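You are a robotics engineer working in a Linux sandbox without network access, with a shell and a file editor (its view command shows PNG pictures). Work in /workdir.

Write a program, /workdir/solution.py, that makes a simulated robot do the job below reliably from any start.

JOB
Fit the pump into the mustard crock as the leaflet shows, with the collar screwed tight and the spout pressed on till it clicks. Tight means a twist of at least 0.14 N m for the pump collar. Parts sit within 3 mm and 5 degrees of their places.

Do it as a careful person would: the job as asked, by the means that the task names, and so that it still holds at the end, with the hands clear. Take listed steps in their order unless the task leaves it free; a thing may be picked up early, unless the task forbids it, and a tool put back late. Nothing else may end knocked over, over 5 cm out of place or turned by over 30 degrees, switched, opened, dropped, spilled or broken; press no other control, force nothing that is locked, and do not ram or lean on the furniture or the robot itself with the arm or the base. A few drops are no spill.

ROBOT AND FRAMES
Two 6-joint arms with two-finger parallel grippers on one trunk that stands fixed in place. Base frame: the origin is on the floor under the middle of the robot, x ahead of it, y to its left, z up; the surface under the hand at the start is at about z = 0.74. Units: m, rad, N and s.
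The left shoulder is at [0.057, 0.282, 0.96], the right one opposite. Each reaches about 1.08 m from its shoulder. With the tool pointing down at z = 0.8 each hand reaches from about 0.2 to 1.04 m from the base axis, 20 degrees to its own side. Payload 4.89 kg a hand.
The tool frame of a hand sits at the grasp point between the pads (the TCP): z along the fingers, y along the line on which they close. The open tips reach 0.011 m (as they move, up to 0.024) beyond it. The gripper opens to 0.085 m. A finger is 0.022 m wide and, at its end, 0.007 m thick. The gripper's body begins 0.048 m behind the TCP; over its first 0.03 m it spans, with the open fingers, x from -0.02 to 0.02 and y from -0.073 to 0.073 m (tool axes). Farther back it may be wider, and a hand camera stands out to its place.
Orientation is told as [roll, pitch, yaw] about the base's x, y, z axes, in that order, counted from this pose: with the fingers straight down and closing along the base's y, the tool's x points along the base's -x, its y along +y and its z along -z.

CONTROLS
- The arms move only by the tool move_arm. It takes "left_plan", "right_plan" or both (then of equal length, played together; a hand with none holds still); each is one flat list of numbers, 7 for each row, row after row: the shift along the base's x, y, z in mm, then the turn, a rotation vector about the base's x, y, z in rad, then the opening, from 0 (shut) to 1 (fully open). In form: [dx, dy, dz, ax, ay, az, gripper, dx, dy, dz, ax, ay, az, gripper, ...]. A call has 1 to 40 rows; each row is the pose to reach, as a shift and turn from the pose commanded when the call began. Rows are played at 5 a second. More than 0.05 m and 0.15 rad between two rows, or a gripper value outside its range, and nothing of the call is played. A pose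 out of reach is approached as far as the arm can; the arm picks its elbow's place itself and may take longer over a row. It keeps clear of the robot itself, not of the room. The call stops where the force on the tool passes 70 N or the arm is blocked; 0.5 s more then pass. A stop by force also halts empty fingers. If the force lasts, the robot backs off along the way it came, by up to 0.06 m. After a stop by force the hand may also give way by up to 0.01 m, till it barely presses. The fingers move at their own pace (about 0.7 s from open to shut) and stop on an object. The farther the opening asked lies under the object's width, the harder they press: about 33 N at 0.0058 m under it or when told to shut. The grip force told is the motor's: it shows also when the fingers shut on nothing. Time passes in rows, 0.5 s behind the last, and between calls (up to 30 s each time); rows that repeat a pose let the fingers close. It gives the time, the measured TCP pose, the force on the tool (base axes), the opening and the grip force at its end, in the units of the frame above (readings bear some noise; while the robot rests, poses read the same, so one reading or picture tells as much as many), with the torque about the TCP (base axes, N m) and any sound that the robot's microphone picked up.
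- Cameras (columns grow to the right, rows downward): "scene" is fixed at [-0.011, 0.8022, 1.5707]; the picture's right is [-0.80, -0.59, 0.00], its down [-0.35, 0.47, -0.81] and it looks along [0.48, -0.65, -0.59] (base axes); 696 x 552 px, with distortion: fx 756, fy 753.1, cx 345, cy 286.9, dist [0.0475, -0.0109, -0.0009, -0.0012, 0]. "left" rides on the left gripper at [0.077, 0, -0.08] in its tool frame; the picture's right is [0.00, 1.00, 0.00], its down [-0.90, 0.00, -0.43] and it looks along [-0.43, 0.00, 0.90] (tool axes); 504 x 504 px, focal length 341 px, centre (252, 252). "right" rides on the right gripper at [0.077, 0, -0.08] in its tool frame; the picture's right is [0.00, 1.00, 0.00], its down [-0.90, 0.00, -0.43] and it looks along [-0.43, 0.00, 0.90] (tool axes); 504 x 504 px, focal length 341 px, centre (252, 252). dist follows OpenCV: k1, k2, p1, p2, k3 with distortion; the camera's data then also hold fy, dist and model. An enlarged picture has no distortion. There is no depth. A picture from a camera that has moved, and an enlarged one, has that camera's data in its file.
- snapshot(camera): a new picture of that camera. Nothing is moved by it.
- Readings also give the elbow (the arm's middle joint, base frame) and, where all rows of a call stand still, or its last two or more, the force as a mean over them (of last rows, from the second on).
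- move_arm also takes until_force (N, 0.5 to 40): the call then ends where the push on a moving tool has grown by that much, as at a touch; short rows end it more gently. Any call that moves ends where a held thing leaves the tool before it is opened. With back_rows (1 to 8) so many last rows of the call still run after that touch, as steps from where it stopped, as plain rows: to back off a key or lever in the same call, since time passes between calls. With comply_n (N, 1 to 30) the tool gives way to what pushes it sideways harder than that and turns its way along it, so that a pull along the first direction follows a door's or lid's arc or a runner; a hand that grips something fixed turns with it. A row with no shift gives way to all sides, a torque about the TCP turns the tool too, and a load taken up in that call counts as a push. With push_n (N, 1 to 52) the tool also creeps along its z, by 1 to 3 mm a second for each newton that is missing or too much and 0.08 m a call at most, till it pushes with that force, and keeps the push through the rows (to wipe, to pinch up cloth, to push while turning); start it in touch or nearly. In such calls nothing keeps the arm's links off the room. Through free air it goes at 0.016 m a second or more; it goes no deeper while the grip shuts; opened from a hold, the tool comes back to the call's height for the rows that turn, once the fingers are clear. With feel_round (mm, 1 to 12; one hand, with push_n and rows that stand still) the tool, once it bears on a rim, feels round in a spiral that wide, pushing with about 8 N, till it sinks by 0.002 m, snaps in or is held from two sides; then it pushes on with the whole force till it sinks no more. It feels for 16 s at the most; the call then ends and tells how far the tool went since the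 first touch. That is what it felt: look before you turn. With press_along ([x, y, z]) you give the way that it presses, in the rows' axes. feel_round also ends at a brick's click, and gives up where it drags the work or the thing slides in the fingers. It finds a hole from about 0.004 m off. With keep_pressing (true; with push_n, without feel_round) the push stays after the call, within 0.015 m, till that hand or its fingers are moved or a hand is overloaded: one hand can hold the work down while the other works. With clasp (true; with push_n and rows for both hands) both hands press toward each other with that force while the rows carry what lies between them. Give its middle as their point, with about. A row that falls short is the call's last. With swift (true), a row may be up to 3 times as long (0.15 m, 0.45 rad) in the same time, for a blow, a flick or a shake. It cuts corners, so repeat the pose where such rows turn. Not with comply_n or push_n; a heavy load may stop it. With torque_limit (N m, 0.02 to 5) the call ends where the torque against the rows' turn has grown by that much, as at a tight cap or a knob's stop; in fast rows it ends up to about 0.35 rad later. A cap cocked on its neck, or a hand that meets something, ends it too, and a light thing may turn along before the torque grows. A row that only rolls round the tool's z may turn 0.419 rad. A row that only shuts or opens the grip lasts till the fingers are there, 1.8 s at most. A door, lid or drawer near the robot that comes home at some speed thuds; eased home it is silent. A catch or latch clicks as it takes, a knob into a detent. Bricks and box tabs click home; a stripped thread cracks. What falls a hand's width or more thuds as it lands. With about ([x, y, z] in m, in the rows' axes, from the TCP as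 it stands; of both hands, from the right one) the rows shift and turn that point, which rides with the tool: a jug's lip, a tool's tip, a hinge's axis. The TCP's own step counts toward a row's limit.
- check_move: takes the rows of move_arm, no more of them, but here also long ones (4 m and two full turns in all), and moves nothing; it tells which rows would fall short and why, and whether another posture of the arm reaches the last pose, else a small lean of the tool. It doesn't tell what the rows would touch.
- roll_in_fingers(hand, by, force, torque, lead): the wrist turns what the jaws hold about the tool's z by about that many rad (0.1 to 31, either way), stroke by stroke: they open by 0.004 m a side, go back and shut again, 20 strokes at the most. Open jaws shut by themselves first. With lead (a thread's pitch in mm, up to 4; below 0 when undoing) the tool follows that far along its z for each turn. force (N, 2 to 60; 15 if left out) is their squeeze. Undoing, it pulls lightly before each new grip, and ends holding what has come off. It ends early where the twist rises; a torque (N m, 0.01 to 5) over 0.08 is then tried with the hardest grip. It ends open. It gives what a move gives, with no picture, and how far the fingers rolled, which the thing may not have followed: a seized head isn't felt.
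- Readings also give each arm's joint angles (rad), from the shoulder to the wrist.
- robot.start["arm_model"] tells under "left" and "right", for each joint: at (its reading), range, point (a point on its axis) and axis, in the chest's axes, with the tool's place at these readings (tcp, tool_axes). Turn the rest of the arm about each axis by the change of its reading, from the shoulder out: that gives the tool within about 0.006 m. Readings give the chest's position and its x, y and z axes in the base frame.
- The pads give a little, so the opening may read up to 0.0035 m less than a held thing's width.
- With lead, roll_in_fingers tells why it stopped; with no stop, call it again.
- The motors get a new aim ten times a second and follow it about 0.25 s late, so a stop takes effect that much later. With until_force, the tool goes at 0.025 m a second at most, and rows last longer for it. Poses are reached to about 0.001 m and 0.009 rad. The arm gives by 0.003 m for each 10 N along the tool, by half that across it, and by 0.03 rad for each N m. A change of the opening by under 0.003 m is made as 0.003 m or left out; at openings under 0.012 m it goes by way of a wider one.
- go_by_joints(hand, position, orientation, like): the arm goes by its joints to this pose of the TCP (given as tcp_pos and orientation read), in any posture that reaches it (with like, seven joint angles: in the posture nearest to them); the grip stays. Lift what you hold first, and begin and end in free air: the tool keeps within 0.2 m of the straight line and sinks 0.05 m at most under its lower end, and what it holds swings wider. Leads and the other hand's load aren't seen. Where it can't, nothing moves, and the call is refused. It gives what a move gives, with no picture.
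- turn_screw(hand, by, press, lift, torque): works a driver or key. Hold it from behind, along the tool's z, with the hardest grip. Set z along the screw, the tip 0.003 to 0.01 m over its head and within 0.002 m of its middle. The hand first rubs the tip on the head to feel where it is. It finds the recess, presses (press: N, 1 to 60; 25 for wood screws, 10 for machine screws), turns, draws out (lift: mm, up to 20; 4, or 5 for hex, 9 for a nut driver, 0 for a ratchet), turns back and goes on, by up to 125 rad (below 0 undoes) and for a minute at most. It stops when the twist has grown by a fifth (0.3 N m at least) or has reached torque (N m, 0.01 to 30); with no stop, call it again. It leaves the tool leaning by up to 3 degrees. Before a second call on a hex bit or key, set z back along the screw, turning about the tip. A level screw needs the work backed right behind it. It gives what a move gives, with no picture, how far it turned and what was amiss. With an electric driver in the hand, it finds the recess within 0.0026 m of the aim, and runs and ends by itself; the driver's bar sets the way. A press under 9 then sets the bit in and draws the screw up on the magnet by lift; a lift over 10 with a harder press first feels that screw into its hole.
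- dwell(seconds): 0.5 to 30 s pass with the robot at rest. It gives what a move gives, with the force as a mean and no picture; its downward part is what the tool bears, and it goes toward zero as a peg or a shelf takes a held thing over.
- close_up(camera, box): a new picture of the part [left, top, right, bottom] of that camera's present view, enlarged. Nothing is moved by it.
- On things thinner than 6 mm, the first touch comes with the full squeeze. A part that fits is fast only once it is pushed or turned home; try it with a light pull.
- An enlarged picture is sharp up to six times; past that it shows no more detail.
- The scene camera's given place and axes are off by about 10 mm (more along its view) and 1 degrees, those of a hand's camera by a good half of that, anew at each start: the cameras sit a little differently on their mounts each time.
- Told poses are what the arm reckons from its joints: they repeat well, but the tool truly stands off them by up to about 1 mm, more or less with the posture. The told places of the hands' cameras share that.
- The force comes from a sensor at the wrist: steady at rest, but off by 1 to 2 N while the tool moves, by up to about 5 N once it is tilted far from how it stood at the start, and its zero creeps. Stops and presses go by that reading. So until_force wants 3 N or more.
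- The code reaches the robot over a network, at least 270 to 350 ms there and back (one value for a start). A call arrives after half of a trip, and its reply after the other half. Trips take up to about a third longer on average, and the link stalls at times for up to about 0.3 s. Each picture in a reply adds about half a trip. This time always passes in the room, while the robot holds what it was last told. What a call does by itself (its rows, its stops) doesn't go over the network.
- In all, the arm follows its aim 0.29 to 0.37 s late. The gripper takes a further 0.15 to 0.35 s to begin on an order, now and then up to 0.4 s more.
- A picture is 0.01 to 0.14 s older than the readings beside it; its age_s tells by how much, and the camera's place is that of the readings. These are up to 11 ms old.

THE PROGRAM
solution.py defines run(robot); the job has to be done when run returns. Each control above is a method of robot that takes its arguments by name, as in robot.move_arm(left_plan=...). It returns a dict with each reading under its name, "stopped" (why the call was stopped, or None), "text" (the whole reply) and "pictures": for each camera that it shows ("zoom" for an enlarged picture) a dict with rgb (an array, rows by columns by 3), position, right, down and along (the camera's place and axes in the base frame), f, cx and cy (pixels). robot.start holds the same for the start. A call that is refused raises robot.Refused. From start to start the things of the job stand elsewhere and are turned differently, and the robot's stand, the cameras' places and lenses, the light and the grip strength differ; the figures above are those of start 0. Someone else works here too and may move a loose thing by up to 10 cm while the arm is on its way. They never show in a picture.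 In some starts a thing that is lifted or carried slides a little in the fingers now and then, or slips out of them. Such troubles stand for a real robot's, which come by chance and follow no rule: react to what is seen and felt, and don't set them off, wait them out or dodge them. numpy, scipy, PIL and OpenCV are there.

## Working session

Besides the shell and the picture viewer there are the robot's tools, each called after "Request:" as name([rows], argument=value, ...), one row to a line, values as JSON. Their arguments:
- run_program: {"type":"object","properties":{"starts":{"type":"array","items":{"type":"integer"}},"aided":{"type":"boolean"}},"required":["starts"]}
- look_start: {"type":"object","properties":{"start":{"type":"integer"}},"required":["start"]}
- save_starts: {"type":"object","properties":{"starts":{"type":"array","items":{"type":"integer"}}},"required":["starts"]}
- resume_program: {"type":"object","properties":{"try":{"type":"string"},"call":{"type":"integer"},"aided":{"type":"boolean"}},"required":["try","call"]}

Start 0 reads:
clock: 0.0
left_tcp_pos: [0.5458, 0.2768, 1.1209]
left_orientation: [0.0, 0.0, 0.002]
left_force: [0.0, 0.0, 0.0]
left_ft_torque: [0.0, 0.0, 0.0]
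left_finger_gap: 0.0851
left_gripper_force: 0.1
left_joint angles: [0.019, -0.007, 0.0, 1.634, 1.628, 1.571, 0.021]
left_elbow: [0.0569, 0.4129, 1.3849]
right_tcp_pos: [0.5254, -0.1951, 1.1252]
right_orientation: [0.002, 0.0, 0.0]
right_force: [0.0, 0.0, 0.0]
right_ft_torque: [0.0, 0.0, 0.0]
right_finger_gap: 0.0851
right_gripper_force: 0.1
right_joint angles: [0.187, 0.017, 0.0, 1.599, 1.616, 1.569, 0.187]
right_elbow: [0.066, -0.4119, 1.385]
chest position: [-0.0001, 0.0001, 0.96]
chest axes: [[1.0, 0.0004, 0.0], [-0.0004, 1.0, 0.0], [0.0, 0.0, 1.0]]
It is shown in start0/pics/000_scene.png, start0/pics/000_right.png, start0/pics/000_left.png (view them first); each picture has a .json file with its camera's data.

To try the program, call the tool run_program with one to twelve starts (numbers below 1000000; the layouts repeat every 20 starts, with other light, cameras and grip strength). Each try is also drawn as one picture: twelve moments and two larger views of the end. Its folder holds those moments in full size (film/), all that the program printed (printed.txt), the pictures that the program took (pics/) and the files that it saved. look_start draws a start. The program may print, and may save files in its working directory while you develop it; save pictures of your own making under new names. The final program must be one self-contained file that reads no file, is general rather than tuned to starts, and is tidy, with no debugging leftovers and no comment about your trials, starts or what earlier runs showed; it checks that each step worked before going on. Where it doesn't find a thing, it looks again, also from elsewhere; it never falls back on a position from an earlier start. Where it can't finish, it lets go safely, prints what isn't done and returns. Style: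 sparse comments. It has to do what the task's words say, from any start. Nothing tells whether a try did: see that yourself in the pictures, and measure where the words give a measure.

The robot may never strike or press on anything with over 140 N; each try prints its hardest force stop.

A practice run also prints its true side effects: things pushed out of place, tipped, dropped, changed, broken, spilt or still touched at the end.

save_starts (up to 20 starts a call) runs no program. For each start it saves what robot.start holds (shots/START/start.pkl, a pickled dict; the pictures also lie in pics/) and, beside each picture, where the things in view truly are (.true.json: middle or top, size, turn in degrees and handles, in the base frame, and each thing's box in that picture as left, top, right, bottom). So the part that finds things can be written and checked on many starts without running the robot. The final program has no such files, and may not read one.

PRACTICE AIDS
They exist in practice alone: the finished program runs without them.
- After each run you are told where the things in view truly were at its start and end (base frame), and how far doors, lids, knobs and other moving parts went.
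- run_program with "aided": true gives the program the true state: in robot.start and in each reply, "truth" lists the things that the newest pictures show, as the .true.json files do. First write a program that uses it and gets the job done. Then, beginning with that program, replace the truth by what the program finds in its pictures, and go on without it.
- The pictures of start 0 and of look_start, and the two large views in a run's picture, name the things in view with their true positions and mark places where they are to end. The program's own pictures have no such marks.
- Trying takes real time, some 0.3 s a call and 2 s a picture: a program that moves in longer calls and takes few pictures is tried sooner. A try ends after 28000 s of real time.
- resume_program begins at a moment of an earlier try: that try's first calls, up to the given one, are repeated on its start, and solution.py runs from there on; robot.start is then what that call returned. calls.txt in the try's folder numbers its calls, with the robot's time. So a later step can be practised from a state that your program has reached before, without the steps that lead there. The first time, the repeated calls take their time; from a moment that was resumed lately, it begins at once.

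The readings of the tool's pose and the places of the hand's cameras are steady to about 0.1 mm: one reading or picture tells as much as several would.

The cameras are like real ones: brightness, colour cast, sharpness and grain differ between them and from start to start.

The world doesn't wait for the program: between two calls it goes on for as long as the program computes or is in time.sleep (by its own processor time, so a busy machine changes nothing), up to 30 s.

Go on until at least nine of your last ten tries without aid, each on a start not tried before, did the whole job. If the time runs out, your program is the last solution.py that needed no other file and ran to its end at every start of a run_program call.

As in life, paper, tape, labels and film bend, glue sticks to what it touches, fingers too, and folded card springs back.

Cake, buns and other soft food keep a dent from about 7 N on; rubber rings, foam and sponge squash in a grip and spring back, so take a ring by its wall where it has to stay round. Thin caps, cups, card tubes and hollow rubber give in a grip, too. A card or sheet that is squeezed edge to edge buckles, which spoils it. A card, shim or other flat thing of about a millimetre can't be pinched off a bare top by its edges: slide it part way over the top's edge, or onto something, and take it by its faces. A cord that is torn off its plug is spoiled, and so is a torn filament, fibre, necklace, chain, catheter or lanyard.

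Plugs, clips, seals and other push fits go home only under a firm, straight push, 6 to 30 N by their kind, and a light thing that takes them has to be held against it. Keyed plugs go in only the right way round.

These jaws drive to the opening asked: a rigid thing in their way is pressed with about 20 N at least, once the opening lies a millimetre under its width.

```bash
cd /workdir; ls -laR . | head -50; cat start0/pics/*.json
```

```text
.:
total 16
drwxr-xr-x  4 agent agent 4096 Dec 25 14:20 .
drwxr-xr-x 22 root  root  4096 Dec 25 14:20 ..
drwxr-xr-x  2 agent agent 4096 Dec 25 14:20 pics
drwxr-xr-x  3 agent agent 4096 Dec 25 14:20 start0

./pics:
total 8
drwxr-xr-x 2 agent agent 4096 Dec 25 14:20 .
drwxr-xr-x 4 agent agent 4096 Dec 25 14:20 ..

./start0:
total 12
drwxr-xr-x 3 agent agent 4096 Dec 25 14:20 .
drwxr-xr-x 4 agent agent 4096 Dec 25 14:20 ..
drwxr-xr-x 2 agent agent 4096 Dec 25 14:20 pics

./start0/pics:
total 1180
drwxr-xr-x 2 agent agent   4096 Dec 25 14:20 .
drwxr-xr-x 3 agent agent   4096 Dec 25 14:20 ..
-rw-r--r-- 1 agent agent    194 Jan  1  1970 000_left.json
-rw-r--r-- 1 agent agent 309501 Jan  1  1970 000_left.png
-rw-r--r-- 1 agent agent    196 Jan  1  1970 000_right.json
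-rw-r--r-- 1 agent agent 380606 Jan  1  1970 000_right.png
-rw-r--r-- 1 agent agent    279 Jan  1  1970 000_scene.json
-rw-r--r-- 1 agent agent 494496 Jan  1  1970 000_scene.png
{"position": [0.4694, 0.2766, 1.201], "right": [-0.0027, 1.0, 0.0022], "down": [0.9028, 0.0015, 0.4301], "along": [0.4301, 0.0032, -0.9028], "f": 341.1, "cx": 252.0, "cy": 252.0, "age_s": 0.029}{"position": [0.4481, -0.1954, 1.2059], "right": [-0.001, 1.0, 0.0036], "down": [0.9028, -0.0006, 0.4301], "along": [0.4301, 0.0037, -0.9028], "f": 341.1, "cx": 252.0, "cy": 252.0, "age_s": 0.028}{"position": [-0.011, 0.8022, 1.5707], "right": [-0.8048, -0.5935, 0.0], "down": [-0.3476, 0.4714, -0.8106], "along": [0.4811, -0.6523, -0.5857], "f": 756.0, "cx": 345.0, "cy": 286.9, "fy": 753.1, "dist": [0.0475, -0.0109, -0.0009, -0.0012, 0], "model": "radial", "age_s": 0.021}
```

View /workdir/start0/pics/000_scene.png

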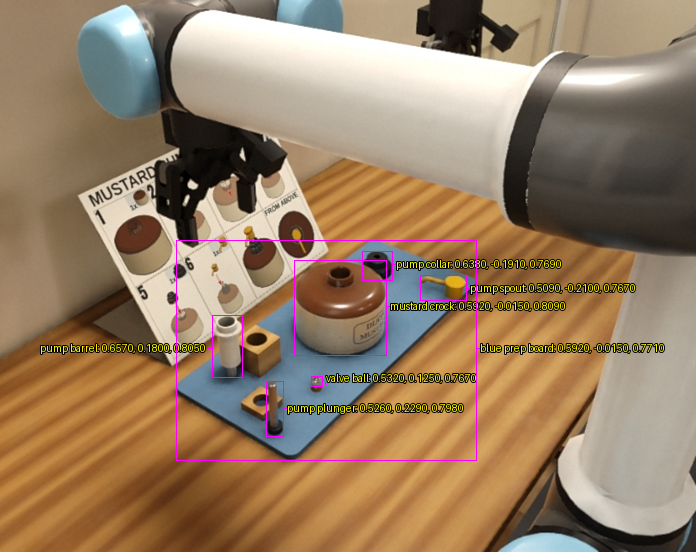

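View /workdir/start0/pics/000_right.png

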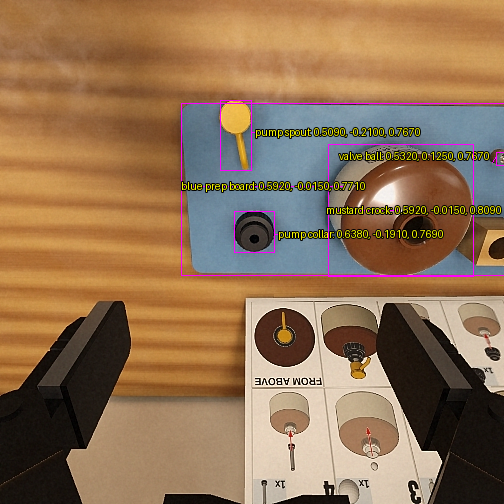

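View /workdir/start0/pics/000_left.png

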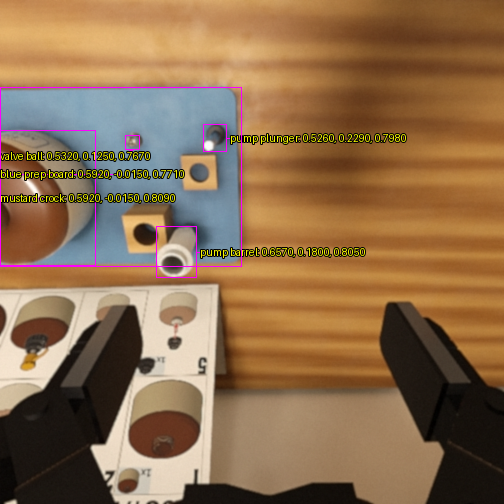

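Request:
save_starts(starts=[0,1,2,3,4,5,6,7,8,9,10,11,12,13,14,15,16,17,18,19])

```text
shots/0: start.pkl, pics/000_scene.true.json, pics/000_right.true.json, pics/000_left.true.json
shots/1: start.pkl, pics/000_scene.true.json, pics/000_right.true.json, pics/000_left.true.json
shots/2: start.pkl, pics/000_scene.true.json, pics/000_right.true.json, pics/000_left.true.json
shots/3: start.pkl, pics/000_scene.true.json, pics/000_right.true.json, pics/000_left.true.json
shots/4: start.pkl, pics/000_scene.true.json, pics/000_right.true.json, pics/000_left.true.json
shots/5: start.pkl, pics/000_scene.true.json, pics/000_right.true.json, pics/000_left.true.json
shots/6: start.pkl, pics/000_scene.true.json, pics/000_right.true.json, pics/000_left.true.json
shots/7: start.pkl, pics/000_scene.true.json, pics/000_right.true.json, pics/000_left.true.json
shots/8: start.pkl, pics/000_scene.true.json, pics/000_right.true.json, pics/000_left.true.json
shots/9: start.pkl, pics/000_scene.true.json, pics/000_right.true.json, pics/000_left.true.json
shots/10: start.pkl, pics/000_scene.true.json, pics/000_right.true.json, pics/000_left.true.json
shots/11: start.pkl, pics/000_scene.true.json, pics/000_right.true.json, pics/000_left.true.json
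shots/12: start.pkl, pics/000_scene.true.json, pics/000_right.true.json, pics/000_left.true.json
shots/13: start.pkl, pics/000_scene.true.json, pics/000_right.true.json, pics/000_left.true.json
shots/14: start.pkl, pics/000_scene.true.json, pics/000_right.true.json, pics/000_left.true.json
shots/15: start.pkl, pics/000_scene.true.json, pics/000_right.true.json, pics/000_left.true.json
shots/16: start.pkl, pics/000_scene.true.json, pics/000_right.true.json, pics/000_left.true.json
shots/17: start.pkl, pics/000_scene.true.json, pics/000_right.true.json, pics/000_left.true.json
shots/18: start.pkl, pics/000_scene.true.json, pics/000_right.true.json, pics/000_left.true.json
shots/19: start.pkl, pics/000_scene.true.json, pics/000_right.true.json, pics/000_left.true.json
```

```bash
cd /workdir; nproc; free -g; python3 -c "import numpy, scipy, cv2, PIL, sys; print(sys.version, numpy.__version__, scipy.__version__, cv2.__version__, PIL.__version__)"; pip list 2>/dev/null | head -50
```

```text
2
               total        used        free      shared  buff/cache   available
Mem:               3           0           3           0           0           3
Swap:              0           0           0
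3.13.15 (main, Aug  5 2026, 12:25:43) [GCC 15.3.0] 2.3.5 1.16.1 4.12.0 12.3.0
```

```bash
cd /workdir; ls -R shots/0; python3 -c "
import json
for c in ['scene','left','right']:
    d=json.load(open(f'shots/0/pics/000_{c}.true.json'))
    print(c)
    print(json.dumps(d,indent=None))
import pickle
s=pickle.load(open('shots/0/start.pkl','rb'))
for k,v in s.items():
    if k=='pictures':
        for c,p in v.items(): print(c,{a:(b if a!='rgb' else b.shape) for a,b in p.items()})
    else: print(k,v)
"
```

```text
shots/0:
pics
start.pkl

shots/0/pics:
000_left.json
000_left.png
000_left.true.json
000_right.json
000_right.png
000_right.true.json
000_scene.json
000_scene.png
000_scene.true.json
scene
{"time_s": 0.0, "things": [{"name": "pump barrel", "centre": [0.657, 0.18, 0.805], "size": [0.042, 0.042, 0.107], "yaw": 132.0, "tilt": 0, "foot_top_z": [0.752, 0.859], "box": [212, 315, 242, 377]}, {"name": "valve ball", "centre": [0.532, 0.125, 0.767], "size": [0.016, 0.016, 0.016], "yaw": -90.0, "tilt": 0, "foot_top_z": [0.759, 0.775], "box": [311, 376, 322, 386]}, {"name": "pump plunger", "centre": [0.526, 0.229, 0.798], "size": [0.024, 0.024, 0.092], "yaw": -143.0, "tilt": 0, "foot_top_z": [0.752, 0.844], "box": [266, 381, 283, 436]}, {"name": "pump collar", "centre": [0.638, -0.191, 0.769], "size": [0.054, 0.054, 0.035], "yaw": 14.0, "tilt": 0, "foot_top_z": [0.752, 0.787], "box": [362, 251, 392, 280]}, {"name": "pump spout", "centre": [0.509, -0.21, 0.767], "size": [0.036, 0.083, 0.03], "yaw": 101.0, "tilt": 0, "foot_top_z": [0.752, 0.782], "box": [420, 275, 466, 300]}, {"name": "mustard crock", "centre": [0.592, -0.015, 0.809], "size": [0.15, 0.15, 0.115], "yaw": -90.0, "tilt": 0, "foot_top_z": [0.752, 0.867], "box": [294, 260, 386, 355]}, {"name": "blue prep board", "centre":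 [0.592, -0.015, 0.771], "size": [0.54, 0.24, 0.062], "yaw": -90.0, "tilt": 0, "foot_top_z": [0.74, 0.802], "box": [176, 240, 476, 460]}]}
left
{"time_s": 0.0, "things": [{"name": "pump barrel", "centre": [0.657, 0.18, 0.805], "size": [0.042, 0.042, 0.107], "yaw": 132.0, "tilt": 0, "foot_top_z": [0.752, 0.859], "box": [156, 226, 196, 277]}, {"name": "valve ball", "centre": [0.532, 0.125, 0.767], "size": [0.016, 0.016, 0.016], "yaw": -90.0, "tilt": 0, "foot_top_z": [0.759, 0.775], "box": [125, 135, 139, 149]}, {"name": "pump plunger", "centre": [0.526, 0.229, 0.798], "size": [0.024, 0.024, 0.092], "yaw": -143.0, "tilt": 0, "foot_top_z": [0.752, 0.844], "box": [203, 124, 226, 151]}, {"name": "pump collar", "centre": [0.638, -0.191, 0.769], "size": [0.054, 0.054, 0.035], "yaw": 14.0, "tilt": 0, "foot_top_z": [0.752, 0.787]}, {"name": "pump spout", "centre": [0.509, -0.21, 0.767], "size": [0.036, 0.083, 0.03], "yaw": 101.0, "tilt": 0, "foot_top_z": [0.752, 0.782]}, {"name": "mustard crock", "centre": [0.592, -0.015, 0.809], "size": [0.15, 0.15, 0.115], "yaw": -90.0, "tilt": 0, "foot_top_z": [0.752, 0.867], "box": [0, 130, 95, 265]}, {"name": "blue prep board", "centre": [0.592, -0.015, 0.771], "size": [0.54, 0.24, 0.062], "yaw": -90.0, "tilt": 0, "foot_top_z": [0.74, 0.802], "box": [0, 87, 241, 266]}]}
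right
{"time_s": 0.0, "things": [{"name": "pump barrel", "centre": [0.657, 0.18, 0.805], "size": [0.042, 0.042, 0.107], "yaw": 132.0, "tilt": 0, "foot_top_z": [0.752, 0.859]}, {"name": "valve ball", "centre": [0.532, 0.125, 0.767], "size": [0.016, 0.016, 0.016], "yaw": -90.0, "tilt": 0, "foot_top_z": [0.759, 0.775], "box": [496, 152, 504, 165]}, {"name": "pump plunger", "centre": [0.526, 0.229, 0.798], "size": [0.024, 0.024, 0.092], "yaw": -143.0, "tilt": 0, "foot_top_z": [0.752, 0.844]}, {"name": "pump collar", "centre": [0.638, -0.191, 0.769], "size": [0.054, 0.054, 0.035], "yaw": 14.0, "tilt": 0, "foot_top_z": [0.752, 0.787], "box": [234, 211, 274, 252]}, {"name": "pump spout", "centre": [0.509, -0.21, 0.767], "size": [0.036, 0.083, 0.03], "yaw": 101.0, "tilt": 0, "foot_top_z": [0.752, 0.782], "box": [220, 100, 251, 170]}, {"name": "mustard crock", "centre": [0.592, -0.015, 0.809], "size": [0.15, 0.15, 0.115], "yaw": -90.0, "tilt": 0, "foot_top_z": [0.752, 0.867], "box": [328, 144, 473, 276]}, {"name": "blue prep board", "centre": [0.592, -0.015, 0.771], "size": [0.54, 0.24, 0.062], "yaw": -90.0, "tilt": 0, "foot_top_z": [0.74, 0.802], "box": [181, 103, 504, 275]}]}
stopped None
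text clock: 0.0
left_tcp_pos: [0.5458, 0.2768, 1.1209]
left_orientation: [0.0, 0.0, 0.002]
left_force: [0.0, 0.0, 0.0]
left_ft_torque: [0.0, 0.0, 0.0]
left_finger_gap: 0.0851
left_gripper_force: 0.1
left_joint angles: [0.019, -0.007, 0.0, 1.634, 1.628, 1.571, 0.021]
left_elbow: [0.0569, 0.4129, 1.3849]
right_tcp_pos: [0.5254, -0.1951, 1.1252]
right_orientation: [0.002, 0.0, 0.0]
right_force: [0.0, 0.0, 0.0]
right_ft_torque: [0.0, 0.0, 0.0]
right_finger_gap: 0.0851
right_gripper_force: 0.1
right_joint angles: [0.187, 0.017, 0.0, 1.599, 1.616, 1.569, 0.187]
right_elbow: [0.066, -0.4119, 1.385]
chest position: [-0.0001, 0.0001, 0.96]
chest axes: [[1.0, 0.0004, 0.0], [-0.0004, 1.0, 0.0], [0.0, 0.0, 1.0]]
clock 0.0
left_tcp_pos [0.5458, 0.2768, 1.1209]
left_orientation [0.0, 0.0, 0.002]
left_force [0.0, 0.0, 0.0]
left_ft_torque [0.0, 0.0, 0.0]
left_finger_gap 0.0851
left_gripper_force 0.1
left_joint angles [0.019, -0.007, 0.0, 1.634, 1.628, 1.571, 0.021]
left_elbow [0.0569, 0.4129, 1.3849]
right_tcp_pos [0.5254, -0.1951, 1.1252]
right_orientation [0.002, 0.0, 0.0]
right_force [0.0, 0.0, 0.0]
right_ft_torque [0.0, 0.0, 0.0]
right_finger_gap 0.0851
right_gripper_force 0.1
right_joint angles [0.187, 0.017, 0.0, 1.599, 1.616, 1.569, 0.187]
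right_elbow [0.066, -0.4119, 1.385]
chest position [-0.0001, 0.0001, 0.96]
chest axes [[1.0, 0.0004, 0.0], [-0.0004, 1.0, 0.0], [0.0, 0.0, 1.0]]
scene {'position': array([-0.011 ,  0.8022,  1.5707]), 'right': array([-0.8048, -0.5935,  0.    ]), 'down': array([-0.3476,  0.4714, -0.8106]), 'along': array([ 0.4811, -0.6523, -0.5857]), 'f': 756.0, 'cx': 345.0, 'cy': 286.9, 'fy': 753.1, 'dist': array([ 0.0475, -0.0109, -0.0009, -0.0012,  0.    ]), 'model': 'radial', 'age_s': 0.021, 'rgb': (552, 696, 3)}
right {'position': array([ 0.4481, -0.1954,  1.2059]), 'right': array([-0.001 ,  1.    ,  0.0036]), 'down': array([ 9.028e-01, -6.000e-04,  4.301e-01]), 'along': array([ 0.4301,  0.0037, -0.9028]), 'f': 341.1, 'cx': 252.0, 'cy': 252.0, 'age_s': 0.028, 'rgb': (504, 504, 3)}
left {'position': array([0.4694, 0.2766, 1.201 ]), 'right': array([-0.0027,  1.    ,  0.0022]), 'down': array([0.9028, 0.0015, 0.4301]), 'along': array([ 0.4301,  0.0032, -0.9028]), 'f': 341.1, 'cx': 252.0, 'cy': 252.0, 'age_s': 0.029, 'rgb': (504, 504, 3)}
arm_model {'left': {'at': [0.0192, -0.00646, 0.0, 1.63415, 1.62787, 1.57097, 0.02025], 'range': [[-2.96706, 2.96706], [-1.65806, 1.95477], [0.0, 0.0], [0.03491, 2.86234], [-1.15192, 4.76475], [-2.96706, 2.96706], [-3.05433, 3.05433]], 'point': [[0.06, 0.42, 0.0], [0.0574, 0.282, 0.0], [0.0574, 0.282, 0.0], [0.0571, 0.4131, 0.425], [0.4484, 0.4056, 0.4027], [0.446, 0.2786, 0.4027], [0.546, 0.2767, 0.3027]], 'axis': [[0.0, 0.0, -1.0], [0.0191, 0.9998, 0.0], [0.0, 0.0, 0.0], [0.0191, 0.9998, 0.0], [-0.0191, -0.9998, 0.0], [0.9998, -0.0191, 0.0002], [-0.0002, -0.0002, 1.0]], 'slides': [False, False, False, False, False, False, False], 'tcp': [0.546, 0.2767, 0.1607], 'tool_axes': [[-1.0, -0.001, -0.0002], [-0.001, 1.0, 0.0002], [0.0002, 0.0002, -1.0]]}, 'right':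 {'at': [0.18658, 0.01693, 0.0, 1.5989, 1.61617, 1.56905, 0.18675], 'range': [[-2.96706, 2.96706], [-1.65806, 1.95477], [0.0, 0.0], [0.03491, 2.86234], [-1.15192, 4.76475], [-2.96706, 2.96706], [-3.05433, 3.05433]], 'point': [[0.06, -0.42, 0.0], [0.0344, -0.2844, 0.0], [0.0344, -0.2844, 0.0], [0.0658, -0.4118, 0.4249], [0.4506, -0.3392, 0.4073], [0.427, -0.2144, 0.4073], [0.5253, -0.1956, 0.3073]], 'axis': [[0.0, 0.0, 1.0], [-0.1855, 0.9826, 0.0], [0.0, 0.0, 0.0], [-0.1855, 0.9826, 0.0], [0.1855, -0.9826, 0.0], [-0.9826, -0.1855, -0.0003], [-0.0001, 0.0017, -1.0]], 'slides': [False, False, False, False, False, False, False], 'tcp': [0.5253, -0.1954, 0.1653], 'tool_axes': [[-1.0, 0.0003, 0.0001], [0.0003, 1.0, 0.0017], [-0.0001, 0.0017, -1.0]]}}
```

```bash
cd /workdir; python3 -c "
from PIL import Image
for part in range(2):
    W=Image.new('RGB',(464*4,368*3))
    for i in range(10):
        k=part*10+i
        im=Image.open(f'shots/{k}/pics/000_scene.png').resize((464,368))
        W.paste(im,((i%4)*464,(i//4)*368))
    W.save(f'/tmp/m{part}.png')
"
```

```text
(no output)
```

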